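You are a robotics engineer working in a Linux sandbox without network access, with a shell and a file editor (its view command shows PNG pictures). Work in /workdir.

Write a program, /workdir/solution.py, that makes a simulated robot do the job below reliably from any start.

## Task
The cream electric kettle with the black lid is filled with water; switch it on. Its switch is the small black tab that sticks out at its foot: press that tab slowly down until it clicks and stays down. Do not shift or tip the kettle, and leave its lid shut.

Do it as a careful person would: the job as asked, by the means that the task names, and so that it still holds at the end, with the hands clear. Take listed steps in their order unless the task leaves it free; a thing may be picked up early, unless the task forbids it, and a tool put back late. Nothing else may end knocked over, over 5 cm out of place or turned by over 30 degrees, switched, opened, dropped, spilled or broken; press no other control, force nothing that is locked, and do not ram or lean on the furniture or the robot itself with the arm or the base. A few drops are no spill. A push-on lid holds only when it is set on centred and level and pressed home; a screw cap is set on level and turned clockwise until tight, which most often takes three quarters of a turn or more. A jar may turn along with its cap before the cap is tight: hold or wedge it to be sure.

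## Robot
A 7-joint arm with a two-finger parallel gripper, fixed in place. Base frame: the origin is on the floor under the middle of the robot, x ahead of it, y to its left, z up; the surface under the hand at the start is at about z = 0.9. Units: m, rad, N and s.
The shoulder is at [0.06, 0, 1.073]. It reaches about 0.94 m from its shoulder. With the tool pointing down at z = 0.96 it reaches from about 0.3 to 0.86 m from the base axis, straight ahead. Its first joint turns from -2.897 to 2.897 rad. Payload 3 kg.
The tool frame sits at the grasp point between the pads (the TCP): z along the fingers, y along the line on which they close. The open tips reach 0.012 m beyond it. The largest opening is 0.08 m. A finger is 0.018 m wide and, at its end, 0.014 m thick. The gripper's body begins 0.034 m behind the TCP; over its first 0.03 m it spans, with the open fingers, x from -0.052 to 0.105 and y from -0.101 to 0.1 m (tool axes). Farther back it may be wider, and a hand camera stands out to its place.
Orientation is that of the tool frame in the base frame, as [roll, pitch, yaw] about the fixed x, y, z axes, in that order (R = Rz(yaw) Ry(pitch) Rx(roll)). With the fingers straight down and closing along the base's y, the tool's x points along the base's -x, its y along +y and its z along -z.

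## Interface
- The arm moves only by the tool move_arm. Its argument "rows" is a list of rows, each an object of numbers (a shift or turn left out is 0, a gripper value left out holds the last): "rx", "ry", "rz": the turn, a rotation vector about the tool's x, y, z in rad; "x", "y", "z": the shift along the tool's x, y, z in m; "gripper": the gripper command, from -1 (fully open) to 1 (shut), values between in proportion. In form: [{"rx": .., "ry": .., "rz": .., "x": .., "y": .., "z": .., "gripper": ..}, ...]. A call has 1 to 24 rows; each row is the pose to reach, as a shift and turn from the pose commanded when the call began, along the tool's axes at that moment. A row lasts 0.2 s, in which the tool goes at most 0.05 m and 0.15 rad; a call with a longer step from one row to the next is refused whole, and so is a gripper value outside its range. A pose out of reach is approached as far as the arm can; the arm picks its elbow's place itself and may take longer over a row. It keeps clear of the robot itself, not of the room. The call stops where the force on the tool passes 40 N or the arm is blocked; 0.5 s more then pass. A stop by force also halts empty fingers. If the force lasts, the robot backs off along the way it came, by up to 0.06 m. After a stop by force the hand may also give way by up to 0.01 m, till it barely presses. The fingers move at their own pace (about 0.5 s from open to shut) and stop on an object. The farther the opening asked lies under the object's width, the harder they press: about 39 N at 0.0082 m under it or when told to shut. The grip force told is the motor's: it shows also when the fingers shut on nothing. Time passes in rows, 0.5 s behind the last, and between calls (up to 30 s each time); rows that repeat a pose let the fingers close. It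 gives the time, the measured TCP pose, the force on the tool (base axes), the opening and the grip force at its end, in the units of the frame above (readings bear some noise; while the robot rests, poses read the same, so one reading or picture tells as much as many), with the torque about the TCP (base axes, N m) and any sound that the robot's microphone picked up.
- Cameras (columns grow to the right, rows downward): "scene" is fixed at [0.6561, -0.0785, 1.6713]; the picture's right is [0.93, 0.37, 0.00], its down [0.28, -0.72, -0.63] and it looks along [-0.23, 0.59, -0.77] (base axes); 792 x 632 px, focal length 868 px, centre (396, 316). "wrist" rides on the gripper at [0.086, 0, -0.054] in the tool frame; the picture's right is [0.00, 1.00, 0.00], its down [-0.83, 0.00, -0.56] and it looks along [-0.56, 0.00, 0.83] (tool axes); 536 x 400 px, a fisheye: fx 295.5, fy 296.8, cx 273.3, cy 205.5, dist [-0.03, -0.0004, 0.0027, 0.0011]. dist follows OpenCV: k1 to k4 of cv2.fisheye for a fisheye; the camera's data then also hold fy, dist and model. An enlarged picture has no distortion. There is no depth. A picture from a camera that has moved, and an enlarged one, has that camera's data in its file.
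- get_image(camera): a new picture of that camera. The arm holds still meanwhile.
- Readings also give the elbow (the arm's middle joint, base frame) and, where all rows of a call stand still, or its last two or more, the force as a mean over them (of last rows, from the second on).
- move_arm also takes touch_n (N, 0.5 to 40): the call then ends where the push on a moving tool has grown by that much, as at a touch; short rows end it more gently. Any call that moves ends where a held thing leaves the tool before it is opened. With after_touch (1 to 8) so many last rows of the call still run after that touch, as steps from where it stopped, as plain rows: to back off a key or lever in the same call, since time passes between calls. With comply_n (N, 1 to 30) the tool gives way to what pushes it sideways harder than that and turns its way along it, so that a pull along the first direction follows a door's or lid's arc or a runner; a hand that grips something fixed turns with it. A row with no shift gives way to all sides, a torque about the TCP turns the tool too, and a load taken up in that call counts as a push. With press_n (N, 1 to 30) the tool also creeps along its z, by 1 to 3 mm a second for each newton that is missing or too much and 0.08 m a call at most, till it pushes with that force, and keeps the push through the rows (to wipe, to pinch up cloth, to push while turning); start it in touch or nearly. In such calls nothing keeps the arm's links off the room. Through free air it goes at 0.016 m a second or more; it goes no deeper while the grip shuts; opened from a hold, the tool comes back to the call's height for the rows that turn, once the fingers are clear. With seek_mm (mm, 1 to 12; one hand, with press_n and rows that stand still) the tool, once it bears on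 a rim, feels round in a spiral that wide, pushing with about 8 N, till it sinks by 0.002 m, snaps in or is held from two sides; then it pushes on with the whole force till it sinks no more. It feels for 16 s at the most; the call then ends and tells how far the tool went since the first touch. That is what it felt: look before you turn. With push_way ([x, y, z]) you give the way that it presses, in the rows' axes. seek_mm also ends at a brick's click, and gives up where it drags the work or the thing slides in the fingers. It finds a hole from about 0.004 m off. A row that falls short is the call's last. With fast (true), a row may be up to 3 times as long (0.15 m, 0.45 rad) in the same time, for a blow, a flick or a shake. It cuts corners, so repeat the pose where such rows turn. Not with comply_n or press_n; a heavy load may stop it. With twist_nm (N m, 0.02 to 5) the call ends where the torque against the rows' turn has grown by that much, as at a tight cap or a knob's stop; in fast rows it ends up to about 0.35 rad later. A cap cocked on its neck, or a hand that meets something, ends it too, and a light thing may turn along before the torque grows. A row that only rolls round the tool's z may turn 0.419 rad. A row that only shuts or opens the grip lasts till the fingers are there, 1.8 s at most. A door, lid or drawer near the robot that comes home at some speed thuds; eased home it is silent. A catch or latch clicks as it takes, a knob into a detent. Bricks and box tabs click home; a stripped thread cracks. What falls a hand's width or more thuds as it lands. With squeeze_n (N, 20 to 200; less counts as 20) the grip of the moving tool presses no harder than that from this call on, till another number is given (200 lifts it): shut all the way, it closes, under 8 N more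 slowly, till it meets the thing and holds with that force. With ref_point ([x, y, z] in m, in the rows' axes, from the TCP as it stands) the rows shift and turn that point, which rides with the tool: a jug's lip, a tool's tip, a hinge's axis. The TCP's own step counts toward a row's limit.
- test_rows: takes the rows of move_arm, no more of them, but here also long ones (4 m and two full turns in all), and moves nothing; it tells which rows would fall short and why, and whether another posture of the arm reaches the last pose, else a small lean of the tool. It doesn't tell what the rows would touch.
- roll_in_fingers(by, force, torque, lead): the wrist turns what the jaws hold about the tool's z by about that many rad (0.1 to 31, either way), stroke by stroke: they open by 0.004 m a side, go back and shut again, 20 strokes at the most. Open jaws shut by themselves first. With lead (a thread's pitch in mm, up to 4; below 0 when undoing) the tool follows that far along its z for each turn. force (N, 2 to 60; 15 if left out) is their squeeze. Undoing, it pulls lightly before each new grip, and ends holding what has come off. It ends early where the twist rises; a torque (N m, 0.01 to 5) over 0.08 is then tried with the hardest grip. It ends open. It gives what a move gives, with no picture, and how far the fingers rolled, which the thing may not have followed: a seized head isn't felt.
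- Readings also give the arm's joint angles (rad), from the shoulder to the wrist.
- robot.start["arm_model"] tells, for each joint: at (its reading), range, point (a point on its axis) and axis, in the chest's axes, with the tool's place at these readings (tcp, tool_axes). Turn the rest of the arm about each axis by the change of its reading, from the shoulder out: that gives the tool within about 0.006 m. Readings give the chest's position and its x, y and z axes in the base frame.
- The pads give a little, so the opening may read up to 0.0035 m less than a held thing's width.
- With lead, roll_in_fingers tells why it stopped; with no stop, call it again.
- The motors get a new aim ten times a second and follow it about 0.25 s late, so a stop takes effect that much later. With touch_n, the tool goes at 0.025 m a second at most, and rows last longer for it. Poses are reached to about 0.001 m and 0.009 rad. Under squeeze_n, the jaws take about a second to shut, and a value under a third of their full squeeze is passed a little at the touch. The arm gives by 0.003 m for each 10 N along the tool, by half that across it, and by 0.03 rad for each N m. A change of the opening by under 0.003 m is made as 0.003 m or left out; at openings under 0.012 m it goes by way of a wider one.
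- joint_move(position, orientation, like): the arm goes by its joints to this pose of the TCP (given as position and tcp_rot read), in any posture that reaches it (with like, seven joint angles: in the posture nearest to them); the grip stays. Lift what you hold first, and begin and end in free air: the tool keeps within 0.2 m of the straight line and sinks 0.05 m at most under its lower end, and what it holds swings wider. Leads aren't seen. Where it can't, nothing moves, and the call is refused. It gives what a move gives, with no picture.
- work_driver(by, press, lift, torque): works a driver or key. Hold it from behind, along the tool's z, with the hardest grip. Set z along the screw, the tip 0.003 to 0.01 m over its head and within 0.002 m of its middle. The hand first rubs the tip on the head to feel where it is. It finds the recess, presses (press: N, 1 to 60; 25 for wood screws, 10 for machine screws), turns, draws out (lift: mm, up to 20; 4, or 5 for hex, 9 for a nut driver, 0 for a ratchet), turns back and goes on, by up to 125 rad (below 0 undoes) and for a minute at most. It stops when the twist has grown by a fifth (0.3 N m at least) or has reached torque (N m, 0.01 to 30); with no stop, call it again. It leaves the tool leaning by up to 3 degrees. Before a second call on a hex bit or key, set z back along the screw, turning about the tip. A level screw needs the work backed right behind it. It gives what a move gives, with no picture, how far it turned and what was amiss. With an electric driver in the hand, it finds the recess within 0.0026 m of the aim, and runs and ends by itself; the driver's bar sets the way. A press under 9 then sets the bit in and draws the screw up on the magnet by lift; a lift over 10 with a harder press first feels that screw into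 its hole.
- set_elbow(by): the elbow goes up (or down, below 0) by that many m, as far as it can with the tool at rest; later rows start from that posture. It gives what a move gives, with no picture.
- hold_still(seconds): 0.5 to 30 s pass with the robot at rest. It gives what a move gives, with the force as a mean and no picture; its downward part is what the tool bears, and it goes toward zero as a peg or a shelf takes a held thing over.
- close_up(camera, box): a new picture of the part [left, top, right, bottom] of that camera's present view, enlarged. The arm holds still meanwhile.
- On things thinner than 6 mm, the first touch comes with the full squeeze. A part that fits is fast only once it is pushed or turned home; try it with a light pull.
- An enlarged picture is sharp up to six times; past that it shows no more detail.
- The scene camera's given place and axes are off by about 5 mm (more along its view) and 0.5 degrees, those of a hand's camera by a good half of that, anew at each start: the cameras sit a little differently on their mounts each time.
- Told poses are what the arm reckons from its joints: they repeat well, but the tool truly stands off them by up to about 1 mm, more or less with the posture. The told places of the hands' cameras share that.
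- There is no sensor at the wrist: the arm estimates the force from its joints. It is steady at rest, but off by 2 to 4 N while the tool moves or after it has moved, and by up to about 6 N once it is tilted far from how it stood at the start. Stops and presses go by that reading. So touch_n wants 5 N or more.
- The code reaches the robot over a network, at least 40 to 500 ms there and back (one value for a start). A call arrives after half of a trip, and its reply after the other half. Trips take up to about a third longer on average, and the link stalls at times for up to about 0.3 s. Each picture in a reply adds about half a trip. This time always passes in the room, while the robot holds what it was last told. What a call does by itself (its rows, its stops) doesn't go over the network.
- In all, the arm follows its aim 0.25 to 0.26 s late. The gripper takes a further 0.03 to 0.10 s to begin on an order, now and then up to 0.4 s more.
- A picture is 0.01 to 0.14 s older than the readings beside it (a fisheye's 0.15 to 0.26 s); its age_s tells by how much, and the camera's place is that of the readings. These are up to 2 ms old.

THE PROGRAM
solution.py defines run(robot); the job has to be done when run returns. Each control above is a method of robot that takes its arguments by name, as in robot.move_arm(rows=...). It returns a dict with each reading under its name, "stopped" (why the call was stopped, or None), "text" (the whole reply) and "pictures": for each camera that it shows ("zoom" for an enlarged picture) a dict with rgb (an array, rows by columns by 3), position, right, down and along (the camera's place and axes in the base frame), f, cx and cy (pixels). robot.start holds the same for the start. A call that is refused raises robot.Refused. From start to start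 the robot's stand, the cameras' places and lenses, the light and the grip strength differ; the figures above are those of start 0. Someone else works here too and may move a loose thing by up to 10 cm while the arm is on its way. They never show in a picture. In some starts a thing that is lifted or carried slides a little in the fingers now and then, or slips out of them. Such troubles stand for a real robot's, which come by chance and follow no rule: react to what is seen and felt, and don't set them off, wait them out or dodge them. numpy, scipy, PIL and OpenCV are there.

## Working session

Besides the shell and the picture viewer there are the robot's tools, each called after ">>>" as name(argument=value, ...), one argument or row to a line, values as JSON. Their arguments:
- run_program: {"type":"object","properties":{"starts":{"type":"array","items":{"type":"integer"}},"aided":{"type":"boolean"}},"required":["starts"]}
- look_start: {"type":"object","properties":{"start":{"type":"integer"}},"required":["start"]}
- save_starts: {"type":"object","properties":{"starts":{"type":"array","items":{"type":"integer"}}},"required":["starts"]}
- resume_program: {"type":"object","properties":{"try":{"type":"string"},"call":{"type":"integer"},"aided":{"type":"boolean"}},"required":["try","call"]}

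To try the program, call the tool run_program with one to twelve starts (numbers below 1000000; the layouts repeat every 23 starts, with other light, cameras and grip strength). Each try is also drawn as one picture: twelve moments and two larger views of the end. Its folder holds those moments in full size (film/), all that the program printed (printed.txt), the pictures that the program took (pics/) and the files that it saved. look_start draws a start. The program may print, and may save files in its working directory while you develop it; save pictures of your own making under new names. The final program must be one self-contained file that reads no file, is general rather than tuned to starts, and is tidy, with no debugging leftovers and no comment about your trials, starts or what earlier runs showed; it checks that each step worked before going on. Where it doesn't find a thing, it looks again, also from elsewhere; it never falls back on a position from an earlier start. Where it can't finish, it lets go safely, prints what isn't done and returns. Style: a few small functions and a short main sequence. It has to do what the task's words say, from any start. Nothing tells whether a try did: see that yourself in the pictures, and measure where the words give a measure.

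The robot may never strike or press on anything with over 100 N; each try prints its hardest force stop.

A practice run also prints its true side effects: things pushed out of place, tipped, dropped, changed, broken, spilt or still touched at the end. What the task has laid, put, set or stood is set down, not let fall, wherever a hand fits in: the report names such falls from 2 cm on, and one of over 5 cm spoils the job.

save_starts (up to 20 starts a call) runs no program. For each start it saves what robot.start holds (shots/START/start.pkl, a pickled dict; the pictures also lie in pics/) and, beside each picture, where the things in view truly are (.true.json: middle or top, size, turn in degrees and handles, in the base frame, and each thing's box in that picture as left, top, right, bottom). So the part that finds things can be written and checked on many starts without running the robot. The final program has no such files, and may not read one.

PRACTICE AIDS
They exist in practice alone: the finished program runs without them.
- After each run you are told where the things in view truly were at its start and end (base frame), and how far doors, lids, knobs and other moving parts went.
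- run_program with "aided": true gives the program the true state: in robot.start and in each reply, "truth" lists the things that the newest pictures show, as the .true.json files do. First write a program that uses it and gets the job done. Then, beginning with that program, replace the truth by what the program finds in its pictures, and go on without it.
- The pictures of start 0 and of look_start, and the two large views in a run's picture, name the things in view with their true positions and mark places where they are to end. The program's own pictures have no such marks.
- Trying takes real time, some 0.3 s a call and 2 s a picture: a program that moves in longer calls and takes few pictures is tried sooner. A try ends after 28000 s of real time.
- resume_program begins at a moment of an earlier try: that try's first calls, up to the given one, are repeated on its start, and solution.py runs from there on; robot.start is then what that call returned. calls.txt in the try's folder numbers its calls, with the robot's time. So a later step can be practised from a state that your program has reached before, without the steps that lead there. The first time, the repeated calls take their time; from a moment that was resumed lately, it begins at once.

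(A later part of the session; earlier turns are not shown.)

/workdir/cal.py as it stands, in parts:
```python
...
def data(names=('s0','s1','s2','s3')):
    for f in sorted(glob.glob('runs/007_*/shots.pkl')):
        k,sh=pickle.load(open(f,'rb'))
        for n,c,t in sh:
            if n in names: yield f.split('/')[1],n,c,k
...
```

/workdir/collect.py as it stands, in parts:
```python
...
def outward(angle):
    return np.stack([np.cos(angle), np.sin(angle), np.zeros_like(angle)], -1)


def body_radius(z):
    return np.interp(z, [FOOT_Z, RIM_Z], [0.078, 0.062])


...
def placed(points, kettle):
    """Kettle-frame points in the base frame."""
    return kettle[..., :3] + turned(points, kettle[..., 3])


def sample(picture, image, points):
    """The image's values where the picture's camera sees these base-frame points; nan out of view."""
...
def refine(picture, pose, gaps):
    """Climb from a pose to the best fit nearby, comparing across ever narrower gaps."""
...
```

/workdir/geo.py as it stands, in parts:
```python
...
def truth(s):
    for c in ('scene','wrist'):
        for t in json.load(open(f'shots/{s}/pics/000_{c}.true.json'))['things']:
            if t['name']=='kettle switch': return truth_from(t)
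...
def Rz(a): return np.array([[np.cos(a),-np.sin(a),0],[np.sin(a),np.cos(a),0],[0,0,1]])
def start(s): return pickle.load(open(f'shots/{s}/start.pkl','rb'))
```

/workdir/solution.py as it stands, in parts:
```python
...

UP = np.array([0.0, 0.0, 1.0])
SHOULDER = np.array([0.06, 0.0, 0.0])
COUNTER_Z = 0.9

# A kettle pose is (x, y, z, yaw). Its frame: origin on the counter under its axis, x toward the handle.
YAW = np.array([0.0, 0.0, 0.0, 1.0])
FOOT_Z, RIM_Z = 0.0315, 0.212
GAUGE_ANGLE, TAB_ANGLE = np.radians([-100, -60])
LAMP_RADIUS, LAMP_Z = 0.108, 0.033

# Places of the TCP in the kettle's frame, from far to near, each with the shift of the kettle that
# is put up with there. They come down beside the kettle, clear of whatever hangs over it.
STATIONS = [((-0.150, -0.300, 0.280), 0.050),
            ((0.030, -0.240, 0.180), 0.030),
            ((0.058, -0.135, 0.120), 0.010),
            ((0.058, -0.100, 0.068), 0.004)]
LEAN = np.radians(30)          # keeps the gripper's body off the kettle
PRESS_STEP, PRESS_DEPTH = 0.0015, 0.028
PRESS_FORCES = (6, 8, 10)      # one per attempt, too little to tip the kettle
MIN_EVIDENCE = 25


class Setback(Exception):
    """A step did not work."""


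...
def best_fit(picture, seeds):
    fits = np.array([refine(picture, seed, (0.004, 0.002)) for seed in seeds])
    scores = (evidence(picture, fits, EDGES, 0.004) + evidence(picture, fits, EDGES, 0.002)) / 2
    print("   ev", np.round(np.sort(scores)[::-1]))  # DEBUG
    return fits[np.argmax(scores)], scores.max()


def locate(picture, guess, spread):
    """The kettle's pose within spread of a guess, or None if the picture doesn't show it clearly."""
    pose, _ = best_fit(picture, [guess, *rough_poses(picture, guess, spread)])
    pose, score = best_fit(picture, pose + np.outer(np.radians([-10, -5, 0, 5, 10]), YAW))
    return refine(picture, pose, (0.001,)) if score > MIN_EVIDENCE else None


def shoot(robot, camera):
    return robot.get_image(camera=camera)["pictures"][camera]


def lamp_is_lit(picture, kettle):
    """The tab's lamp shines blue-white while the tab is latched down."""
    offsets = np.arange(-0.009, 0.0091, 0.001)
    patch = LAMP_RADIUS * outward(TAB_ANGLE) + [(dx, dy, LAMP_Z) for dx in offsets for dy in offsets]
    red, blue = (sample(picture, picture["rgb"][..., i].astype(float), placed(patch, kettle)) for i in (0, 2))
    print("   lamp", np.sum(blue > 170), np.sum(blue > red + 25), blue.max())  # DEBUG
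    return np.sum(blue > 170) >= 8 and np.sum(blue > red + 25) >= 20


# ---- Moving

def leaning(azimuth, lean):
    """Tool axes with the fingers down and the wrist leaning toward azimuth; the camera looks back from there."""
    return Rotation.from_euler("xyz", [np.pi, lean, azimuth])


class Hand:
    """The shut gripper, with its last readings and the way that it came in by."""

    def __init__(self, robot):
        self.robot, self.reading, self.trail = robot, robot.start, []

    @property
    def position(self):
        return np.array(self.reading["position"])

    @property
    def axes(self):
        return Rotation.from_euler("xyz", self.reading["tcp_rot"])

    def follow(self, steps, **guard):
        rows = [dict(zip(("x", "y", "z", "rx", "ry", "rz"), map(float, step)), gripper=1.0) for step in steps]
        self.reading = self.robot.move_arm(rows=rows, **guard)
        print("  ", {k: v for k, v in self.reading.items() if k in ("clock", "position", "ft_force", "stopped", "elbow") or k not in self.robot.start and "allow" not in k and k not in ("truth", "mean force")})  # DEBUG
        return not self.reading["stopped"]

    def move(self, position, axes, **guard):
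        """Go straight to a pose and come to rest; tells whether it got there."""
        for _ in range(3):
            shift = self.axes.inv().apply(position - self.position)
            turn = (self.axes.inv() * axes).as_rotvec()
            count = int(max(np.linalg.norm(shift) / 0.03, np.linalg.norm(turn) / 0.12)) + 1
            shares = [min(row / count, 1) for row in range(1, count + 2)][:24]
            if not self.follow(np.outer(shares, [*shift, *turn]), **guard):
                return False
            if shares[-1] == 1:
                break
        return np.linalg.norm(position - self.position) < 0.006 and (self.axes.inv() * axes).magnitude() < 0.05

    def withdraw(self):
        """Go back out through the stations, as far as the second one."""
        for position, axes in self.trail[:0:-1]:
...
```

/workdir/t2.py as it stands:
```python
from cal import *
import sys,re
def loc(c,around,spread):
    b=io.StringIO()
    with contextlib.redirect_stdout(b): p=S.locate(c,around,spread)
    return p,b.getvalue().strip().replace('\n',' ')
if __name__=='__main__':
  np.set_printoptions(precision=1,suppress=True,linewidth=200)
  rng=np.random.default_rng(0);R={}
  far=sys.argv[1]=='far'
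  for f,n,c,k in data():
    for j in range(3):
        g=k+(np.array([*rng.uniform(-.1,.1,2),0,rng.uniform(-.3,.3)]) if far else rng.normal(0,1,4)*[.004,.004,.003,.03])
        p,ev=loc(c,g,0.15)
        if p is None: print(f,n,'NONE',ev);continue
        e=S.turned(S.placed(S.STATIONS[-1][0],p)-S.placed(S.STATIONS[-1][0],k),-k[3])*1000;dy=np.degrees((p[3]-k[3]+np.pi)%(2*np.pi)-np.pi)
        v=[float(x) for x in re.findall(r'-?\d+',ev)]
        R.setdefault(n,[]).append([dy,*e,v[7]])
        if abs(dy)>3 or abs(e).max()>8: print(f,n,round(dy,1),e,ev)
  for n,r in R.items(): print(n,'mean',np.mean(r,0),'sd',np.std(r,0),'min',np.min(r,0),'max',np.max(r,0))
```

```bash
cd /workdir && cat collect.py | tail -40; cat > t4.py <<'E'
from cal import *
np.set_printoptions(precision=0,suppress=True,linewidth=200)
for f,n,c,k in data(('s1','on1','s2','on2')):
    p=S.refine(c,k,(0.004,0.002))
    o=np.arange(-0.009,0.0091,0.001)
    patch=S.LAMP_RADIUS*S.outward(S.TAB_ANGLE)+[(dx,dy,S.LAMP_Z) for dx in o for dy in o]
    r,g,b=(S.sample(c,c['rgb'][...,i].astype(float),S.placed(patch,p)) for i in range(3))
    top=np.argsort(-b)[:15]
    body=S.sample(c,c['rgb'][...,2].astype(float),S.placed(S.body_radius(0.08)*S.outward(np.radians(np.array([-80.,-70,-60])))+0.08*S.UP,p))
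    print(f,n,'top15 rgb',np.array([r[top].mean(),g[top].mean(),b[top].mean()]),'15th',b[top[-1]].round(),'med',np.median(b).round(),'n>150',(b>150).sum(),'bluish',(b>r+25).sum(),'body',body)
E
python t4.py | sort -k2,2 -s
```

```text
            return kettle
    raise Setback("the kettle's place did not settle")


def press_tab(hand, force):
    """Creep straight down until the tab clicks, or bears that force."""
    rest = hand.reading["ft_force"][2]
    step = [*hand.axes.inv().apply(-PRESS_STEP * UP), 0, 0, 0]
    for _ in range(round(PRESS_DEPTH / PRESS_STEP)):
        free = hand.follow([step], touch_n=force)
        if "click" in str(hand.reading.get("heard")) or not free or hand.reading["ft_force"][2] - rest > force:
            return


def check_switched_on(robot, kettle):
    """With the hand away, the tab has to stay down, which its lamp shows."""
    robot.hold_still(seconds=1)
    picture = shoot(robot, "wrist")
    if not lamp_is_lit(picture, refine(picture, kettle, (0.004, 0.002))):
        raise Setback("the tab's lamp is not lit")


def run(robot):
    import pickle
    t = [t for t in robot.start['truth'] if t['name'] == 'kettle switch'][0]
    a = np.radians(np.round(np.degrees(np.arctan2(t['axis'][1], t['axis'][0])) / 15) * 15 - 90); r = outward(a)[:2]
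    c = ((np.array(t['centre'][:2]) - 0.112 * r) + (np.array(t['handles'][0][:2]) - 0.1165 * r) + (np.array(t['pivot'][:2]) - 0.0725 * r)) / 3
    kettle = np.array([*c, 0.9, a + np.radians(60)])
    rng = np.random.default_rng(int(robot.start['position'][0] * 1e4) % 1000)
    hand = Hand(robot); shots = []
    def snap(name):
        r = robot.get_image(camera='wrist'); shots.append((name, r['pictures']['wrist'], r['truth']))
    for i, (st, tol) in enumerate(STATIONS):
        goal = placed(np.array(st) + rng.uniform(-1, 1, 3) * tol * 0.4, kettle), leaning(kettle[3] - np.pi / 2 + rng.uniform(-.04, .04), LEAN)
        if not hand.move(*goal, **({'touch_n': 10} if i > 1 else {})): print('STOP'); return
        hand.trail.append(goal); snap(f's{i}')
    press_tab(hand, 6); print(hand.reading['position'], hand.reading['ft_force'])
    for i in (3, 2, 1):
        hand.move(*hand.trail[i]); snap(f'on{i}')
    pickle.dump((kettle, shots), open('shots.pkl', 'wb'))
007_start11 on1 top15 rgb [235. 238. 245.] 15th 238.0 med 66.0 n>150 45 bluish 160 body [106. 106. 106.]
007_start17 on1 top15 rgb [226. 231. 237.] 15th 225.0 med 57.0 n>150 47 bluish 43 body [96. 96. 93.]
007_start19 on1 top15 rgb [254. 254. 254.] 15th 253.0 med 74.0 n>150 58 bluish 31 body [115. 115. 114.]
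007_start23 on1 top15 rgb [227. 230. 237.] 15th 234.0 med 58.0 n>150 36 bluish 100 body [87. 85. 85.]
007_start25 on1 top15 rgb [240. 243. 249.] 15th 242.0 med 66.0 n>150 47 bluish 185 body [120. 116. 115.]
007_start28 on1 top15 rgb [236. 239. 245.] 15th 236.0 med 64.0 n>150 53 bluish 161 body [97. 95. 97.]
007_start3 on1 top15 rgb [219. 214. 213.] 15th 202.0 med 55.0 n>150 43 bluish 0 body [89. 87. 87.]
007_start32 on1 top15 rgb [248. 251. 252.] 15th 246.0 med 77.0 n>150 52 bluish 200 body [115. 120. 117.]
007_start36 on1 top15 rgb [251. 253. 254.] 15th 250.0 med 84.0 n>150 48 bluish 239 body [140. 140. 141.]
007_start4 on1 top15 rgb [247. 248. 251.] 15th 245.0 med 75.0 n>150 66 bluish 64 body [101.  99. 102.]
007_start6 on1 top15 rgb [241. 241. 250.] 15th 243.0 med 75.0 n>150 44 bluish 225 body [133. 132. 129.]
007_start11 on2 top15 rgb [243. 248. 254.] 15th 253.0 med 86.0 n>150 44 bluish 234 body [106. 106. 105.]
007_start17 on2 top15 rgb [232. 234. 240.] 15th 236.0 med 69.0 n>150 42 bluish 200 body [92. 89. 90.]
007_start19 on2 top15 rgb [254. 252. 248.] 15th 246.0 med 90.0 n>150 52 bluish 181 body [105. 106. 106.]
007_start23 on2 top15 rgb [242. 248. 254.] 15th 253.0 med 82.0 n>150 42 bluish 228 body [92. 92. 93.]
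007_start25 on2 top15 rgb [254. 255. 255.] 15th 255.0 med 95.0 n>150 53 bluish 263 body [132. 126. 126.]
007_start28 on2 top15 rgb [253. 254. 255.] 15th 254.0 med 91.0 n>150 52 bluish 236 body [102. 101. 101.]
007_start3 on2 top15 rgb [245. 238. 234.] 15th 229.0 med 68.0 n>150 45 bluish 161 body [85. 86. 85.]
007_start32 on2 top15 rgb [252. 254. 255.] 15th 255.0 med 98.0 n>150 54 bluish 242 body [110. 118. 114.]
007_start36 on2 top15 rgb [245. 249. 254.] 15th 253.0 med 82.0 n>150 44 bluish 225 body [108. 107. 107.]
007_start4 on2 top15 rgb [244. 246. 249.] 15th 245.0 med 78.0 n>150 48 bluish 200 body [93. 92. 91.]
007_start6 on2 top15 rgb [229. 231. 241.] 15th 239.0 med 84.0 n>150 47 bluish 249 body [117. 116. 115.]
007_start11 s1 top15 rgb [86. 84. 82.] 15th 78.0 med 43.0 n>150 0 bluish 0 body [111. 112. 111.]
007_start17 s1 top15 rgb [73. 73. 72.] 15th 69.0 med 38.0 n>150 0 bluish 0 body [101. 101.  96.]
007_start19 s1 top15 rgb [103.  96.  87.] 15th 84.0 med 44.0 n>150 0 bluish 0 body [113. 114. 112.]
007_start23 s1 top15 rgb [80. 77. 75.] 15th 72.0 med 40.0 n>150 0 bluish 0 body [100.  98.  97.]
007_start25 s1 top15 rgb [90. 93. 98.] 15th 93.0 med 50.0 n>150 0 bluish 0 body [128. 129. 125.]
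007_start28 s1 top15 rgb [85. 82. 79.] 15th 76.0 med 41.0 n>150 0 bluish 0 body [105. 105. 104.]
007_start3 s1 top15 rgb [62. 58. 55.] 15th 54.0 med 31.0 n>150 0 bluish 0 body [85. 83. 82.]
007_start32 s1 top15 rgb [104. 102.  97.] 15th 93.0 med 50.0 n>150 0 bluish 0 body [126. 123. 123.]
007_start36 s1 top15 rgb [102. 100.  99.] 15th 94.0 med 54.0 n>150 0 bluish 0 body [131. 132. 128.]
007_start4 s1 top15 rgb [68. 64. 58.] 15th 57.0 med 31.0 n>150 0 bluish 0 body [85. 87. 84.]
007_start6 s1 top15 rgb [81. 79. 84.] 15th 81.0 med 48.0 n>150 0 bluish 0 body [121. 126. 115.]
007_start11 s2 top15 rgb [84. 83. 80.] 15th 74.0 med 40.0 n>150 0 bluish 0 body [105. 105. 103.]
007_start17 s2 top15 rgb [74. 74. 72.] 15th 68.0 med 34.0 n>150 0 bluish 0 body [90. 87. 87.]
007_start19 s2 top15 rgb [115. 106.  97.] 15th 90.0 med 42.0 n>150 0 bluish 0 body [107. 108. 105.]
007_start23 s2 top15 rgb [81. 78. 76.] 15th 69.0 med 38.0 n>150 0 bluish 0 body [92. 91. 93.]
007_start25 s2 top15 rgb [103. 106. 111.] 15th 104.0 med 51.0 n>150 0 bluish 0 body [127. 128. 127.]
007_start28 s2 top15 rgb [88. 85. 81.] 15th 77.0 med 39.0 n>150 0 bluish 0 body [100. 100.  99.]
007_start3 s2 top15 rgb [78. 73. 69.] 15th 66.0 med 35.0 n>150 0 bluish 0 body [90. 89. 87.]
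007_start32 s2 top15 rgb [118. 115. 108.] 15th 99.0 med 51.0 n>150 0 bluish 0 body [125. 128. 121.]
007_start36 s2 top15 rgb [101.  99.  98.] 15th 90.0 med 48.0 n>150 0 bluish 0 body [120. 120. 118.]
007_start4 s2 top15 rgb [79. 75. 68.] 15th 66.0 med 35.0 n>150 0 bluish 0 body [97. 94. 91.]
007_start6 s2 top15 rgb [82. 81. 85.] 15th 77.0 med 41.0 n>150 0 bluish 0 body [113. 114. 113.]
```

```bash
cd /workdir && cat > t5.py <<'E'
from geo import *
np.set_printoptions(precision=2,suppress=True,linewidth=200)
d=start(0); print([k for k in d]); 
for s in range(40):
    d=start(s);k=truth(s);p=np.array(d['position']);sh=np.array([0.06,0,0])
    q=Rz(-k[3])@(p-k[:3]); shk=Rz(-k[3])@(sh-k[:3])
    az=lambda v:np.degrees(np.arctan2(v[1]-shk[1],v[0]-shk[0]))
    r=lambda v:np.hypot(v[1]-shk[1],v[0]-shk[0])
    ja=d.get('joint angles',d.get('joint_angles'))
    print(s,q,'r %.2f az %.0f'%(r(q),az(q)),'shelf r %.2f az %.0f'%(r([0.016,-0.11]),az([0.016,-0.11])),'st0 r %.2f az %.0f'%(r([-.15,-.3]),az([-.15,-.3])),'rot',np.array(d['tcp_rot']),np.array(ja))
E
python t5.py
```

```text
['stopped', 'text', 'clock', 'position', 'tcp_rot', 'ft_force', 'ft_torque', 'grip_width', 'finger_force', 'joint angles', 'elbow', 'chest position', 'chest axes', 'pictures', 'arm_model']
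0 [-0.18 -0.15  0.3 ] r 0.44 az 43 shelf r 0.62 az 33 st0 r 0.38 az 23 rot [3.14 0.   3.14] [ 0.72 -0.39  0.03  2.14  0.01  1.4   0.74]
1 [-0.3  -0.09  0.31] r 0.41 az 57 shelf r 0.63 az 32 st0 r 0.39 az 21 rot [-3.14  0.    3.14] [ 1.25 -0.52  0.42  2.19  0.21  1.44  1.59]
2 [-0.32 -0.07  0.32] r 0.45 az 57 shelf r 0.67 az 30 st0 r 0.44 az 19 rot [-3.14  0.   -3.14] [ 1.27 -0.39  0.41  2.05  0.15  1.45  1.64]
3 [-0.32  0.05  0.3 ] r 0.54 az 70 shelf r 0.62 az 33 st0 r 0.38 az 23 rot [ 3.14  0.   -3.14] [ 1.22 -0.08  0.    1.84  0.    1.38  1.22]
4 [-0.13 -0.52  0.31] r 0.39 az -11 shelf r 0.63 az 32 st0 r 0.39 az 21 rot [3.14 0.   3.14] [ 0.52 -0.53  0.05  2.23  0.03  1.44  0.56]
5 [-0.25 -0.09  0.37] r 0.47 az 49 shelf r 0.67 az 30 st0 r 0.44 az 19 rot [ 3.14  0.   -3.14] [ 0.76 -0.37  0.7   1.85  0.23  1.58  1.43]
6 [-0.15 -0.4   0.32] r 0.35 az 8 shelf r 0.62 az 33 st0 r 0.38 az 23 rot [-3.14  0.    3.14] [ 0.03 -0.66  0.08  2.31  0.05  1.49  0.09]
7 [-0.21 -0.13  0.39] r 0.43 az 45 shelf r 0.63 az 32 st0 r 0.39 az 21 rot [ 3.14  0.   -3.14] [ 1.12 -0.39  0.35  1.89  0.13  1.62  1.45]
8 [-0.27 -0.18  0.29] r 0.40 az 42 shelf r 0.67 az 30 st0 r 0.44 az 19 rot [-3.14  0.   -3.14] [ 1.18 -0.54  0.27  2.26  0.14  1.4   1.38]
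9 [-0.22 -0.06  0.36] r 0.49 az 52 shelf r 0.63 az 32 st0 r 0.39 az 21 rot [ 3.14  0.   -3.14] [ 0.75 -0.32  0.78  1.8   0.22  1.57  1.51]
10 [-0.23 -0.18  0.33] r 0.43 az 39 shelf r 0.67 az 30 st0 r 0.44 az 19 rot [ 3.14  0.   -3.14] [ 1.29 -0.42  0.14  2.09  0.06  1.47  1.41]
11 [-0.07 -0.22  0.4 ] r 0.50 az 26 shelf r 0.63 az 32 st0 r 0.39 az 21 rot [3.14 0.   3.14] [ 1.24 -0.15  0.    1.66  0.    1.63  1.24]
12 [-0.11 -0.24  0.35] r 0.50 az 23 shelf r 0.67 az 30 st0 r 0.44 az 19 rot [-3.14  0.    3.14] [ 1.14 -0.19  0.05  1.81  0.01  1.52  1.19]
13 [-0.09 -0.31  0.34] r 0.45 az 17 shelf r 0.63 az 32 st0 r 0.39 az 21 rot [ 3.14 -0.    3.14] [ 1.03 -0.35  0.05  2.    0.02  1.49  1.07]
14 [-0.13 -0.32  0.34] r 0.45 az 15 shelf r 0.67 az 30 st0 r 0.44 az 19 rot [-3.14  0.    3.14] [ 1.   -0.33  0.05  1.99  0.02  1.49  1.04]
15 [-0.34  0.03  0.37] r 0.51 az 69 shelf r 0.63 az 32 st0 r 0.39 az 21 rot [-3.14  0.   -3.14] [ 1.86 -0.15  0.12  1.73  0.02  1.56  1.98]
16 [-0.21 -0.19  0.32] r 0.44 az 35 shelf r 0.67 az 30 st0 r 0.44 az 19 rot [-3.14  0.   -3.14] [ 1.34 -0.38  0.05  2.08  0.02  1.44  1.38]
17 [-0.22 -0.46  0.31] r 0.35 az -3 shelf r 0.67 az 30 st0 r 0.44 az 19 rot [ 3.14  0.   -3.14] [ 0.62 -0.67  0.08  2.34  0.05  1.46  0.68]
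18 [-0.12 -0.27  0.36] r 0.48 az 22 shelf r 0.67 az 30 st0 r 0.44 az 19 rot [-3.14  0.    3.14] [ 1.14 -0.25  0.02  1.87  0.01  1.52  1.16]
19 [-0.41  0.01  0.35] r 0.48 az 71 shelf r 0.67 az 30 st0 r 0.44 az 19 rot [-3.14 -0.   -3.14] [ 1.97 -0.26  0.05  1.9   0.01  1.5   2.01]
20 [-0.2  -0.12  0.31] r 0.49 az 42 shelf r 0.67 az 30 st0 r 0.44 az 19 rot [3.14 0.   3.14] [ 1.2  -0.24  0.27  1.98  0.07  1.4   1.46]
21 [-0.15 -0.32  0.33] r 0.43 az 16 shelf r 0.67 az 30 st0 r 0.44 az 19 rot [-3.14 -0.    3.14] [ 1.   -0.39  0.05  2.07  0.02  1.47  1.05]
22 [-0.2  -0.1   0.31] r 0.50 az 43 shelf r 0.67 az 30 st0 r 0.44 az 19 rot [ 3.14  0.   -3.14] [ 1.11 -0.22  0.38  1.94  0.08  1.4   1.46]
23 [-0.14 -0.53  0.3 ] r 0.37 az -12 shelf r 0.62 az 33 st0 r 0.38 az 23 rot [3.14 0.   3.14] [-0.12 -0.6  -0.08  2.31 -0.04  1.42 -0.17]
24 [-0.23 -0.19  0.3 ] r 0.38 az 41 shelf r 0.63 az 32 st0 r 0.39 az 21 rot [-3.14  0.   -3.14] [ 1.17 -0.59  0.26  2.3   0.15  1.42  1.36]
25 [-0.12 -0.58  0.31] r 0.47 az -17 shelf r 0.67 az 30 st0 r 0.44 az 19 rot [-3.14 -0.    3.14] [ 0.46 -0.3   0.03  2.02  0.01  1.42  0.49]
26 [-0.32 -0.1   0.33] r 0.39 az 63 shelf r 0.62 az 33 st0 r 0.38 az 23 rot [3.14 0.   3.14] [ 1.03 -0.53  0.05  2.19  0.03  1.48  1.08]
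27 [-0.16 -0.4   0.31] r 0.36 az 7 shelf r 0.63 az 32 st0 r 0.39 az 21 rot [-3.14  0.    3.14] [ 0.84 -0.64  0.05  2.32  0.03  1.47  0.88]
28 [-0.35  0.01  0.3 ] r 0.50 az 65 shelf r 0.67 az 30 st0 r 0.44 az 19 rot [ 3.14 -0.    3.14] [ 1.27 -0.23  0.58  1.94  0.13  1.4   1.81]
29 [-0.35 -0.07  0.3 ] r 0.41 az 68 shelf r 0.62 az 33 st0 r 0.38 az 23 rot [-3.14  0.   -3.14] [ 1.48 -0.5  -0.24  2.23 -0.12  1.4   1.29]
30 [-0.11 -0.44  0.38] r 0.40 az 1 shelf r 0.63 az 32 st0 r 0.39 az 21 rot [-3.14  0.   -3.14] [ 0.73 -0.46  0.05  2.01  0.02  1.59  0.78]
31 [-0.26 -0.06  0.36] r 0.49 az 52 shelf r 0.67 az 30 st0 r 0.44 az 19 rot [ 3.14  0.   -3.14] [ 0.75 -0.33  0.78  1.83  0.23  1.55  1.5 ]
32 [-0.08 -0.57  0.3 ] r 0.46 az -17 shelf r 0.63 az 32 st0 r 0.39 az 21 rot [3.14 0.   3.14] [ 0.45 -0.33  0.04  2.08  0.01  1.39  0.48]
33 [-0.32 -0.16  0.37] r 0.38 az 49 shelf r 0.67 az 30 st0 r 0.44 az 19 rot [ 3.14  0.   -3.14] [ 1.1  -0.59  0.37  2.09  0.21  1.61  1.42]
34 [-0.06 -0.53  0.31] r 0.46 az -11 shelf r 0.63 az 32 st0 r 0.39 az 21 rot [3.14 0.   3.14] [ 0.54 -0.31  0.04  2.05  0.01  1.4   0.58]
35 [-0.13 -0.29  0.32] r 0.47 az 20 shelf r 0.67 az 30 st0 r 0.44 az 19 rot [ 3.14  0.   -3.14] [ 1.08 -0.29  0.04  2.02  0.01  1.42  1.11]
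36 [-0.05 -0.49  0.36] r 0.47 az -6 shelf r 0.63 az 32 st0 r 0.39 az 21 rot [-3.14  0.   -3.14] [ 0.64 -0.26  0.04  1.87  0.01  1.54  0.68]
37 [-0.27 -0.09  0.3 ] r 0.46 az 50 shelf r 0.67 az 30 st0 r 0.44 az 19 rot [ 3.14  0.   -3.14] [ 0.72 -0.48  0.76  2.07  0.33  1.44  1.37]
38 [-0.13 -0.31  0.35] r 0.41 az 18 shelf r 0.63 az 32 st0 r 0.39 az 21 rot [-3.14  0.   -3.14] [ 1.02 -0.45  0.07  2.08  0.03  1.52  1.07]
39 [-0.24 -0.31  0.33] r 0.35 az 23 shelf r 0.67 az 30 st0 r 0.44 az 19 rot [-3.14  0.    3.14] [ 1.4  -0.65 -0.15  2.26 -0.09  1.53  1.28]
```

```bash
cd /workdir && cat > t1.py <<'E'
import sys,time
from cal import *
from t2 import loc
for s in range(int(sys.argv[1]),int(sys.argv[2])):
    d=start(s);T=truth(s);out=[]
    for c in ('scene','wrist'):
        t=time.time();p,ev=loc(d['pictures'][c],np.array([0.06,0,0.9,0]),0.95)
        if p is None: out.append(f"{c} None {ev.split('ev')[-1]}");continue
        e=p-T;e[3]=np.degrees((e[3]+np.pi)%(2*np.pi)-np.pi)/1000
        out.append(f"{c} {np.round(e*1000).astype(int)} {ev.split('ev')[1].strip()} {ev.split('ev')[-1][:6]} {time.time()-t:.1f}s")
    print(s,' | '.join(out),flush=True)
E
(python t1.py 0 20 > pics/a.txt & python t1.py 20 40 > pics/b.txt; wait); cat pics/a.txt pics/b.txt | tr -s ' '
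```

```text
0 scene [ 2 -1 2 -1] [69. 2. 2. 0. 0. 0. -1.] [69. 2.3s | wrist [-1 -6 4 -2] [38. 1. 1. -1. -4. -5. -7.] [38. 1.8s
1 scene [-2 -3 9 -3] [73. 6. 3. 3. 0. -4. -9.] [74. 2.3s | wrist [ 0 -3 4 -3] [ 27. 3. 2. 0. 0. -10. -15.] [28. 1.7s
2 scene [11 -2 -4 -3] [ 68. 0. 0. -0. -3. -11. -12.] [74. 2.2s | wrist [-3 0 3 24] [ 29. 3. 3. 3. 3. 2. -14.] [30. 1.7s
3 scene [ 0 -3 8 -3] [72. 3. 3. 0. 0. -4. -7.] [72. 2.3s | wrist [ 0 -4 -1 13] [26. 3. 2. 1. -0. -4. -4.] [26. 1.7s
4 scene [-12 0 5 0] [27. 5. 3. 1. 0. 0. -0.] [34. 2.4s | wrist None [7. 7. 7. 5. 3.]
5 scene [-4 -6 8 -2] [75. 2. 2. 1. 0. -4. -5.] [76. 2.1s | wrist [ 1 -3 -2 4] [ 31. 3. 2. 2. -2. -6. -14.] [32. 1.9s
6 scene None [14. 13. 11. 10. 5.] | wrist [ 3 -3 -4 -1] [58. 10. 6. 2. 2. 1. 0.] [58. 1.8s
7 scene [ 3 5 1 -3] [71. 4. 1. 0. -2. -4. -5.] [71. 2.1s | wrist [ 1 -3 0 0] [ 33. 3. 3. -0. -3. -12. -14.] [33. 1.7s
8 scene [ 1 -1 6 -3] [73. 5. 1. 0. -0. -0. -1.] [74. 2.3s | wrist [ 2 -1 -1 -2] [ 26. 4. 3. 3. 1. 1. -11.] [26. 1.9s
9 scene [ 8 -1 4 -1] [ 71. 2. 0. -4. -9. -10. -12.] [71. 2.1s | wrist [ 3 0 -1 0] [ 25. 3. 2. 2. 1. -6. -13.] [27. 1.6s
10 scene [-4 6 0 -2] [70. 3. 3. 1. 0. -1. -4.] [71. 2.1s | wrist [-1 1 3 -3] [ 35. 4. 1. 0. -1. -2. -11.] [35. 1.8s
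11 scene [ 4 -7 6 -2] [63. 0. 0. -0. -1. -4. -7.] [65. 2.2s | wrist [-1 -2 9 -1] [ 36. 5. 4. 3. 2. -8. -11.] [36. 2.0s
12 scene [ 0 -2 -7 -2] [ 45. 3. 0. -3. -4. -7. -10.] [49. 2.3s | wrist [-1 3 2 0] [34. 4. 4. 3. 2. -6. -7.] [34. 1.8s
13 scene None [14. 9. 4. 2. 1.] | wrist None [24. 24. 24. 10. 4.]
14 scene [-2 -5 -1 0] [32. 15. 5. 1. 0. -2. -2.] [33. 2.1s | wrist [ 7 -5 10 -10] [26. 5. 3. -2. -3. -3. -6.] [26. 1.7s
15 scene [ 2 3 1 -2] [70. 7. 4. 0. -2. -4. -4.] [70. 2.4s | wrist None [3. 3. 3. 3. 2.]
16 scene [ 7 3 10 -1] [72. 72. 12. 2. 0. -2. -6.] [73. 2.5s | wrist [ 1 -4 0 -4] [36. 3. 3. 2. 2. 0. -9.] [36. 2.0s
17 scene None [19. 18. 17. 14. 14.] | wrist None [6. 6. 6. 6. 6.]
18 scene [-7 3 9 2] [27. 3. 2. 0. -1. -2. -7.] [27. 2.4s | wrist [ 7 -3 -5 -1] [39. 5. 3. 3. 3. -1. -6.] [39. 2.0s
19 scene [ 3 3 2 -2] [64. 5. 4. 1. 0. -0. -6.] [66. 2.1s | wrist None [ 5. 4. 4. 1. -1.]
20 scene [ 4 4 -3 -3] [63. 4. 3. 2. 0. -5. -9.] [70. 2.2s | wrist [-4 -3 6 0] [28. 2. 2. 1. 1. -2. -4.] [28. 1.8s
21 scene [ 5 -8 2 1] [32. 6. 4. 4. 0. 0. -0.] [37. 2.2s | wrist [ 5 5 -4 -6] [28. 17. 3. 2. 1. -3. -6.] [28. 1.9s
22 scene [ 9 -10 1 -3] [75. 5. 0. -2. -3. -8. -9.] [75. 2.3s | wrist [-9 -1 6 -1] [ 26. 3. 2. 0. -4. -7. -11.] [30. 1.6s
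23 scene [-8 -8 2 0] [ 41. 2. 2. 1. 1. -8. -18.] [41. 2.2s | wrist [ 0 2 3 -1] [10. 7. 5. 5. 3. 0. -2.] [28. 1.6s
24 scene [ 5 8 2 -2] [71. 5. 4. 4. 4. 4. 0.] [71. 2.3s | wrist [-1 -4 2 -4] [ 26. 0. -2. -3. -3. -7. -12.] [26. 1.6s
25 scene None [23. 22. 19. 17. 11.] | wrist None [3. 3. 3. 3. 3.]
26 scene [ 7 -4 8 -2] [74. 3. 1. 1. 0. -2. -6.] [76. 2.2s | wrist [ 4 4 2 -2] [26. 6. 4. 4. 2. 1. -8.] [36. 1.9s
27 scene [ 4 -10 4 -2] [29. 1. 0. -0. -1. -2. -3.] [32. 2.1s | wrist None [21. 21. 16. 15. 10.]
28 scene [ 5 1 4 -2] [75. 1. 0. -2. -2. -7. -9.] [75. 2.2s | wrist None [24. 24. 21. 19. 17.]
29 scene [-1 1 -7 -2] [72. 19. 3. 1. 0. -3. -6.] [71. 2.5s | wrist None [24. 24. 22. 22. 21.]
30 scene [-15 -6 1 0] [29. 0. 0. -2. -3. -3. -6.] [29. 1.9s | wrist None [13. 13. 12. 2. -0.]
31 scene [ 5 -7 1 -2] [69. 0. -1. -3. -3. -7. -9.] [71. 2.1s | wrist None [14. 14. 14. 11. 5.]
32 scene [ 1 1 3 -1] [27. 4. 4. 3. 2. 0. -2.] [27. 2.3s | wrist None [8. 8. 7. 7. 7.]
33 scene [-10 7 -11 -1] [68. 9. 2. 0. -0. -3. -3.] [70. 1.9s | wrist [ 1 1 3 -3] [ 30. 3. 3. 2. 2. 1. -17.] [30. 1.9s
34 scene None [25. 25. 17. 12. 12.] | wrist None [4. 3. 3. 3. 3.]
35 scene [3 0 4 4] [36. 5. 4. 0. -0. -2. -7.] [36. 1.9s | wrist [ 0 -2 5 -1] [26. 5. 4. 2. 1. -0. -5.] [26. 1.7s
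36 scene None [17. 13. 9. 8. 7.] | wrist None [4. 4. 3. 3. 3.]
37 scene [ 5 4 -4 -1] [70. 4. 1. 1. 0. -1. -7.] [70. 2.0s | wrist [-7 -2 7 0] [20. 3. 3. 2. 1. 0. -9.] [26. 2.0s
38 scene [-5 -1 6 -1] [25. 3. 2. 0. -2. -3. -8.] [26. 2.1s | wrist [ 0 -5 -2 -1] [31. 5. 4. 3. 3. -2. -8.] [31. 1.8s
39 scene [ 8 -3 -10 -1] [32. 5. 2. 2. 1. 0. -1.] [32. 2.4s | wrist [ 2 2 -1 -6] [31. 6. 4. 4. 2. -2. -9.] [31. 1.8s
```

```bash
cd /workdir && cp solution.py main_v2.py && python - <<'E'
s=open('solution.py').read()
def sub(a,b,new):
    global s
    i=s.index(a); j=s.index(b,i) if b else len(s)
    s=s[:i]+new+s[j:]
sub('UP = np.array','class Setback','''UP = np.array([0.0, 0.0, 1.0])
COUNTER_Z = 0.9
ARM_AXIS = np.array([0.06, 0.0, COUNTER_Z])
REACH, SWING_RADIUS = 0.95, 0.40
ELBOW_UP = [-0.4, 0.0, 2.2, 0.0, 1.4, 0.0]     # joints 2 to 7, far from their ends

# A kettle pose is (x, y, z, yaw). Its frame: origin on the counter under its axis, x toward the handle.
YAW = np.array([0.0, 0.0, 0.0, 1.0])
FOOT_Z, RIM_Z = 0.0315, 0.212
GAUGE_ANGLE, TAB_ANGLE = np.radians([-100, -60])
LAMP_RADIUS, LAMP_Z = 0.108, 0.033
MIN_EVIDENCE = 25

# Places of the TCP in the kettle's frame, from far to near, each with the error that is put up with
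# there. They come down beside the kettle, clear of whatever hangs over it; the last is over the tab.
STATIONS = [((-0.150, -0.300, 0.280), 0.050),
            ((0.030, -0.240, 0.180), 0.030),
            ((0.056, -0.135, 0.120), 0.010),
            ((0.056, -0.097, 0.070), 0.004)]
LEAN = np.radians(30)                          # keeps the gripper's body off the kettle
PRESS_STEP, PRESS_DEPTH = 0.0015, 0.033
PRESS_FORCES = (6, 7, 8, 10)                   # one per attempt, too little to tip the kettle


''')
sub('def lamp_is_lit','# ---- Moving','''def lamp_is_lit(picture, kettle):
    """While the tab is latched down, the blue-white lamp on it outshines the cream body above."""
    offsets = np.arange(-0.009, 0.0091, 0.001)
    tab = LAMP_RADIUS * outward(TAB_ANGLE) + [(dx, dy, LAMP_Z) for dx in offsets for dy in offsets]
    body = body_radius(0.08) * outward(TAB_ANGLE + np.radians([-20, -10, 0])) + 0.08 * UP
    tab, body = (sample(picture, picture["rgb"][..., 2].astype(float), placed(part, kettle)) for part in (tab, body))
    print("   lamp", np.percentile(tab, 96).round(), np.median(body).round())  # DEBUG
    return np.percentile(tab, 96) > min(1.3 * np.median(body), 220)


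''')
sub('def leaning',None,'''def leaning(azimuth, lean):
    """Tool axes with the fingers down and the wrist leaning toward azimuth; the camera looks back from there."""
    return Rotation.from_euler("xyz", [np.pi, lean, azimuth])


def bearing(position):
    """A place's azimuth and level distance from the arm's axis."""
    x, y, _ = position - ARM_AXIS
    return np.arctan2(y, x), np.hypot(x, y)


class Hand:
    """The shut gripper, with its last readings and the stations that it came in by."""

    def __init__(self, robot):
        self.robot, self.reading, self.trail = robot, robot.start, []

    @property
    def position(self):
        return np.array(self.reading["position"])

    @property
    def axes(self):
        return Rotation.from_euler("xyz", self.reading["tcp_rot"])

    def is_at(self, position, axes):
        return np.linalg.norm(position - self.position) < 0.006 and (self.axes.inv() * axes).magnitude() < 0.05

    def follow(self, steps, **guard):
        """Run steps (shift and turn) as rows; tells whether nothing stopped them."""
        rows = [dict(zip(("x", "y", "z", "rx", "ry", "rz"), map(float, step)), gripper=1.0) for step in steps]
        self.reading = self.robot.move_arm(rows=rows, **guard)
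        if len(rows) > 1 or self.reading.get("heard") or self.reading["stopped"]: print("  ", *[self.reading.get(k) for k in ("clock", "position", "ft_force", "stopped", "heard")])  # DEBUG
        return not self.reading["stopped"]

    def move(self, position, axes, **guard):
        """Go straight to a pose and come to rest; tells whether it got there."""
        for _ in range(3):
            shift = self.axes.inv().apply(position - self.position)
            turn = (self.axes.inv() * axes).as_rotvec()
            count = int(max(np.linalg.norm(shift) / 0.03, np.linalg.norm(turn) / 0.12)) + 1
            shares = np.minimum(np.arange(1, count + 2) / count, 1)[:24]
            if not self.follow(np.outer(shares, [*shift, *turn]), **guard):
                return False
            if self.is_at(position, axes):
                return True
        return False

    def swing(self, position, axes):
        """Draw the hand in, away from the furniture, then go by the joints to a pose in free air."""
        azimuth, radius = bearing(self.position)
        if not self.move(self.position - max(radius - SWING_RADIUS, 0) * outward(azimuth), self.axes):
            return False
        self.reading = self.robot.joint_move(position=position.tolist(), orientation=axes.as_euler("xyz").tolist(),
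                                             like=[float(bearing(position)[0]), *ELBOW_UP])
        print("   swing", *[self.reading.get(k) for k in ("clock", "position", "joint angles", "stopped")])  # DEBUG
        return not self.reading["stopped"] and self.is_at(position, axes)

    def withdraw(self, station):
        """Go back out the way it came, as far as the station of that number."""
        while len(self.trail) > station:
            self.move(*self.trail.pop())


# ---- The job

def find_kettle(hand):
    """Look from where the hand is, then with the hand drawn in, facing outward and to each side."""
    azimuth, _ = bearing(hand.position)
    perch = ARM_AXIS + SWING_RADIUS * outward(azimuth) + 0.32 * UP
    for turn in (None, 0.0, 1.1, -1.1):
        if turn is not None and not hand.swing(perch, leaning(azimuth + np.pi + turn, np.radians(20))):
            raise Setback("the hand was stopped while looking round")
        for camera in ("scene", "wrist"):
            kettle = locate(shoot(hand.robot, camera), np.append(ARM_AXIS, 0), REACH)
            if kettle is not None:
                print("   found", camera, turn, np.round(kettle, 3))  # DEBUG
                return kettle
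    raise Setback("the kettle was not found")


def approach(hand, kettle, station, tolerance):
    """Go to a station and look again there; follow the kettle if it is not where it was thought to be."""
    near = np.hypot(*station[:2]) < 0.2
    go = hand.move if hand.trail else hand.swing
    for _ in range(4):
        goal = placed(station, kettle), leaning(kettle[3] - np.pi / 2, LEAN)
        if not go(*goal, **({"touch_n": 10} if near else {})):
            raise Setback("the hand was stopped on its way to the kettle")
        kettle = locate(shoot(hand.robot, "wrist"), kettle, 0.15)
        if kettle is None:
            raise Setback("the kettle was lost from view")
        print("   kettle", np.round(kettle, 4))  # DEBUG
        error = np.linalg.norm(placed(station, kettle) - goal[0])
        if error < tolerance:
            hand.trail.append(goal)
            return kettle
        if near and error > 0.03:
            raise Setback("the kettle is too far off to follow at close range")
    raise Setback("the kettle's place did not settle")


def press_tab(hand, force):
    """Creep straight down until the tab clicks, or bears that force."""
    rest = hand.reading["ft_force"][2]
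    step = [*hand.axes.inv().apply(-PRESS_STEP * UP), 0, 0, 0]
    for _ in range(round(PRESS_DEPTH / PRESS_STEP)):
        free = hand.follow([step], touch_n=force)
        if "click" in str(hand.reading.get("heard")) or not free or hand.reading["ft_force"][2] - rest > force:
            return


def check_switched_on(robot, kettle):
    """With the hand away, the tab has to stay down, which its lamp shows."""
    robot.hold_still(seconds=1)
    picture = shoot(robot, "wrist")
    if not lamp_is_lit(picture, refine(picture, kettle, (0.004, 0.002))):
        raise Setback("the tab's lamp is not lit")


def run(robot):
    hand = Hand(robot)
    for force in PRESS_FORCES:
        try:
            kettle = find_kettle(hand)
            for station, tolerance in STATIONS:
                kettle = approach(hand, kettle, station, tolerance)
            press_tab(hand, force)
            hand.withdraw(1)
            check_switched_on(robot, kettle)
            print("The kettle is on: its tab stays down and its lamp is lit.")
            return
        except (Setback, robot.Refused) as setback:
            print(f"Setback: {setback}.")
            hand.withdraw(0)
    print("Not done: the kettle could not be seen to be switched on.")
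''')
s=s.replace('''    print("   ev", np.round(np.sort(scores)[::-1]))  # DEBUG\n''','''    if len(seeds) == 5: print("   ev", np.round(scores.max()))  # DEBUG\n''')
open('solution.py','w').write(s)
E
python -c "import solution"
```

```text
(no output)
```

>>> run_program(
  starts=[15,17,11],
  aided=true,
)

```text
start 15: the program ran to its end; ended at 22 s after 16 calls; force stops 0; side effects: none; picture: runs/009_start15/film.png
truly, at the start (base frame, m): kettle switch middle [0.221, 0.65, 0.938], turned to -0.0 degrees (shut 0.0, open 14.0); spoon middle [-0.09, 0.627, 0.992], turned -45.0 degrees; utensil crock middle [-0.095, 0.633, 0.965], turned -45.0 degrees; kettle lid middle [0.115, 0.682, 1.115], turned to -0.0 degrees (shut 0.0, open 82.0)
truly, at the end (base frame, m): kettle switch middle [0.221, 0.65, 0.938], turned to -0.0 degrees (shut 0.0, open 14.0); spoon middle [-0.09, 0.627, 0.992], turned -45.0 degrees; utensil crock middle [-0.095, 0.633, 0.965], turned -45.0 degrees; kettle lid middle [0.115, 0.682, 1.115], turned to -0.0 degrees (shut 0.0, open 82.0)
truly, parts that move: kettle switch turns from 0 (shut) to 14 (open) degrees: -0 at the start, -0 to -0 on the way, -0 at the end; kettle lid turns from 0 (shut) to 82 (open) degrees: -0 at the start, -0 to -0 on the way, -0 at the end
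   ev 71.0
   found scene None [0.115 0.682 0.901 0.746]
   4.0 [-0.1257, 0.4124, 1.2697] [0.0, 2.1, -0.2] None None
   4.9 [-0.1259, 0.4126, 1.2695] [0.2, 2.0, -0.4] None None
   5.8 [-0.1258, 0.4126, 1.2696] [0.3, 2.0, -0.3] None None
Setback: the hand was stopped on its way to the kettle.
   ev 71.0
   found scene None [0.115 0.68  0.902 0.757]
   9.4 [-0.1258, 0.4126, 1.2696] [0.1, 2.1, -0.3] None None
   10.3 [-0.1258, 0.4126, 1.2696] [0.3, 2.2, -0.3] None None
   11.2 [-0.1258, 0.4126, 1.2696] [0.2, 2.0, -0.2] None None
Setback: the hand was stopped on its way to the kettle.
   ev 73.0
   found scene None [0.114 0.681 0.901 0.757]
   14.6 [-0.1258, 0.4126, 1.2696] [0.0, 2.2, -0.3] None None
   15.5 [-0.1258, 0.4126, 1.2696] [0.4, 2.0, -0.4] None None
   16.4 [-0.1258, 0.4126, 1.2696] [0.1, 1.9, -0.2] None None
Setback: the hand was stopped on its way to the kettle.
   ev 71.0
   found scene None [0.115 0.68  0.902 0.754]
   19.9 [-0.1258, 0.4126, 1.2696] [0.2, 2.2, -0.4] None None
   20.8 [-0.1258, 0.4126, 1.2696] [0.3, 2.1, -0.4] None None
   21.7 [-0.1258, 0.4126, 1.2696] [0.2, 2.2, -0.4] None None
Setback: the hand was stopped on its way to the kettle.
Not done: the kettle could not be seen to be switched on.

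start 17: the program ran to its end; ended at 61 s after 34 calls; force stops 0; side effects: none; picture: runs/009_start17/film.png
truly, at the start (base frame, m): kettle switch middle [0.256, 0.685, 0.938], turned to -0.0 degrees (shut 0.0, open 14.0)
truly, at the end (base frame, m): kettle switch middle [0.255, 0.685, 0.928], turned to 14.0 degrees (shut 0.0, open 14.0); dishwasher wall switch middle [0.498, 0.682, 1.143], turned to 7.0 degrees (shut -7.0, open 7.0); kettle base plug middle [0.388, 0.798, 1.04], turned -45.0 degrees; kettle lid middle [0.151, 0.717, 1.115], turned to -0.0 degrees (shut 0.0, open 82.0); kettle middle [0.171, 0.736, 1.014], turned 45.0 degrees; kettle base cord middle [0.328, 0.787, 0.926]; kettle base middle [0.15, 0.713, 0.911], turned -45.0 degrees; spoon middle [-0.054, 0.662, 0.992], turned -45.0 degrees; utensil crock middle [-0.06, 0.668, 0.965], turned -45.0 degrees
truly, parts that move: kettle switch turns from 0 (shut) to 14 (open) degrees: -0 at the start, -0 to 14 on the way, 14 at the end; dishwasher wall switch turns from -7 (shut) to 7 (open) degrees: 7 at the start, 7 to 7 on the way, 7 at the end; kettle lid turns from 0 (shut) to 82 (open) degrees: -0 at the start, -0 to -0 on the way, -0 at the end
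   ev 21.0
   ev 6.0
   6.2 [0.3186, 0.235, 1.2062] [0.0, -0.1, 0.0] None None
   swing 8.3 [0.3562, 0.2689, 1.2194] [0.585, -0.724, 0.115, 2.452, 0.11, 1.061, -0.089] None
   ev 22.0
   ev 50.0
   found wrist 0.0 [0.15  0.71  0.895 0.783]
   14.6 [0.3561, 0.2688, 1.2193] [-1.2, -0.6, 1.9] None None
   swing 17.8 [0.2554, 0.3917, 1.1749] [1.904, -0.703, -0.805, 2.353, -0.007, 1.101, -1.173] None
   ev 66.0
   kettle [0.15   0.7173 0.8957 0.7701]
   22.8 [0.3386, 0.5657, 1.0751] [1.1, -1.6, 0.4] None None
   ev 49.0
   kettle [0.1513 0.7143 0.8977 0.7941]
   30.5 [0.2865, 0.6601, 1.0175] [1.5, -1.3, 1.6] None None
   ev 48.0
   kettle [0.1487 0.717  0.8957 0.7774]
   35.7 [0.2577, 0.6879, 0.9664] [0.4, -0.9, 1.9] None None
   ev 29.0
   kettle [0.155  0.715  0.898  0.7723]
   38.6 [0.2626, 0.6844, 0.9684] [-0.2, -0.9, 0.8] None None
   ev 29.0
   kettle [0.1517 0.714  0.8973 0.8054]
   53.5 [0.2628, 0.6835, 0.9499] [1.1, -0.7, 1.6] None click
   54.8 [0.2629, 0.6853, 0.9676] [0.6, -1.2, 0.6] None None
   56.5 [0.2868, 0.6593, 1.0179] [1.9, -0.3, 0.8] None None
   58.6 [0.3387, 0.5661, 1.0749] [0.2, -1.8, 1.3] None None
   lamp 214.0 84.0
The kettle is on: its tab stays down and its lamp is lit.

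start 11: the program ran to its end; ended at 96 s after 47 calls; force stops 0; side effects: none; picture: runs/009_start11/film.png
truly, at the start (base frame, m): kettle switch middle [0.221, 0.65, 0.938], turned to -0.0 degrees (shut 0.0, open 14.0); kettle lid middle [0.115, 0.682, 1.115], turned to -0.0 degrees (shut 0.0, open 82.0); kettle middle [0.135, 0.701, 1.014], turned 45.0 degrees; kettle base plug middle [0.352, 0.762, 1.04], turned -45.0 degrees; spoon middle [-0.09, 0.627, 0.992], turned -45.0 degrees
truly, at the end (base frame, m): kettle switch middle [0.221, 0.65, 0.938], turned to -0.0 degrees (shut 0.0, open 14.0); kettle lid middle [0.115, 0.682, 1.115], turned to -0.0 degrees (shut 0.0, open 82.0); kettle middle [0.135, 0.701, 1.014], turned 45.0 degrees; spoon middle [-0.09, 0.627, 0.992], turned -45.0 degrees; kettle base middle [0.115, 0.677, 0.911], turned -45.0 degrees; kettle base plug middle [0.352, 0.762, 1.04], turned -45.0 degrees
truly, parts that move: kettle switch turns from 0 (shut) to 14 (open) degrees: -0 at the start, -0 to -0 on the way, -0 at the end; kettle lid turns from 0 (shut) to 82 (open) degrees: -0 at the start, -0 to -0 on the way, -0 at the end
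None
Setback: the hand was stopped on its way to the kettle.
   22.1 [0.3027, 0.5263, 1.0843] [-0.7, -1.5, -1.6] None None
   24.9 [0.2101, 0.3493, 1.1868] [-0.6, -2.6, -0.3] None None
   ev 16.0
   ev 68.0
   found wrist None [0.116 0.679 0.905 0.761]
   31.2 [0.2102, 0.3496, 1.1866] [-0.6, -2.6, -0.3] None None
   swing 32.5 [0.2149, 0.3586, 1.1851] [2.073, -1.042, -0.829, 2.463, -0.311, 1.166, -0.824] None
   ev 70.0
   kettle [0.116  0.6793 0.9053 0.7658]
   37.0 [0.3042, 0.5272, 1.0861] [-1.6, -2.0, -0.2] None None
   ev 54.0
   kettle [0.1163 0.678  0.9067 0.7778]
   41.3 [0.2878, 0.5558, 1.0676] [-1.3, -1.4, 0.4] None None
   42.4 [0.2877, 0.5562, 1.0676] [-1.4, -1.0, 0.2] None None
   43.6 [0.2876, 0.556, 1.0664] [-1.3, -0.9, 0.2] None None
Setback: the hand was stopped on its way to the kettle.
   45.1 [0.3042, 0.527, 1.0855] [-2.9, -1.2, -0.5] None None
   48.0 [0.2149, 0.3587, 1.1867] [-1.6, -2.7, 0.4] None None
   ev 5.0
   ev 68.0
   found wrist None [0.116 0.678 0.906 0.769]
   54.6 [0.2149, 0.3589, 1.1867] [-1.8, -2.7, 0.5] None None
   swing 55.8 [0.2173, 0.3583, 1.1865] [2.04, -1.009, -0.812, 2.457, -0.274, 1.162, -0.864] None
   ev 69.0
   kettle [0.116  0.679  0.9053 0.7679]
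   60.5 [0.3034, 0.5278, 1.0842] [-2.6, -2.9, -0.9] None None
   ev 56.0
   kettle [0.1173 0.676  0.9073 0.7912]
   65.0 [0.2887, 0.5558, 1.0679] [-2.6, -2.8, -1.8] None None
   66.2 [0.2887, 0.5556, 1.0679] [-2.7, -2.8, -1.8] None None
   67.3 [0.2889, 0.5558, 1.0672] [-2.4, -2.0, -0.5] None None
Setback: the hand was stopped on its way to the kettle.
   68.9 [0.3033, 0.5273, 1.0847] [-1.8, -0.3, 0.9] None None
   71.6 [0.2169, 0.3585, 1.1872] [-2.2, -1.5, -2.1] None None
   ev 5.0
   ev 67.0
   found wrist None [0.116 0.679 0.906 0.765]
   78.3 [0.217, 0.3586, 1.1872] [-2.1, -1.5, -2.1] None None
   swing 79.6 [0.2162, 0.358, 1.1862] [2.039, -1.007, -0.81, 2.457, -0.269, 1.164, -0.866] None
   ev 69.0
   kettle [0.1163 0.6793 0.9053 0.7639]
   84.4 [0.3036, 0.5265, 1.085] [-1.9, -3.1, 1.0] None None
   ev 53.0
   kettle [0.1157 0.6783 0.906  0.7792]
   88.7 [0.2878, 0.5563, 1.0667] [-1.7, -1.6, -1.3] None None
   89.9 [0.2879, 0.5562, 1.0668] [-1.6, -1.5, -1.3] None None
   91.1 [0.2886, 0.5568, 1.066] [-1.3, -0.7, -0.3] None None
Setback: the hand was stopped on its way to the kettle.
   92.7 [0.3037, 0.5263, 1.0855] [-1.6, -2.7, -1.1] None None
   95.4 [0.2155, 0.3591, 1.1859] [-1.1, -0.4, -1.1] None None
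Not done: the kettle could not be seen to be switched on.
```

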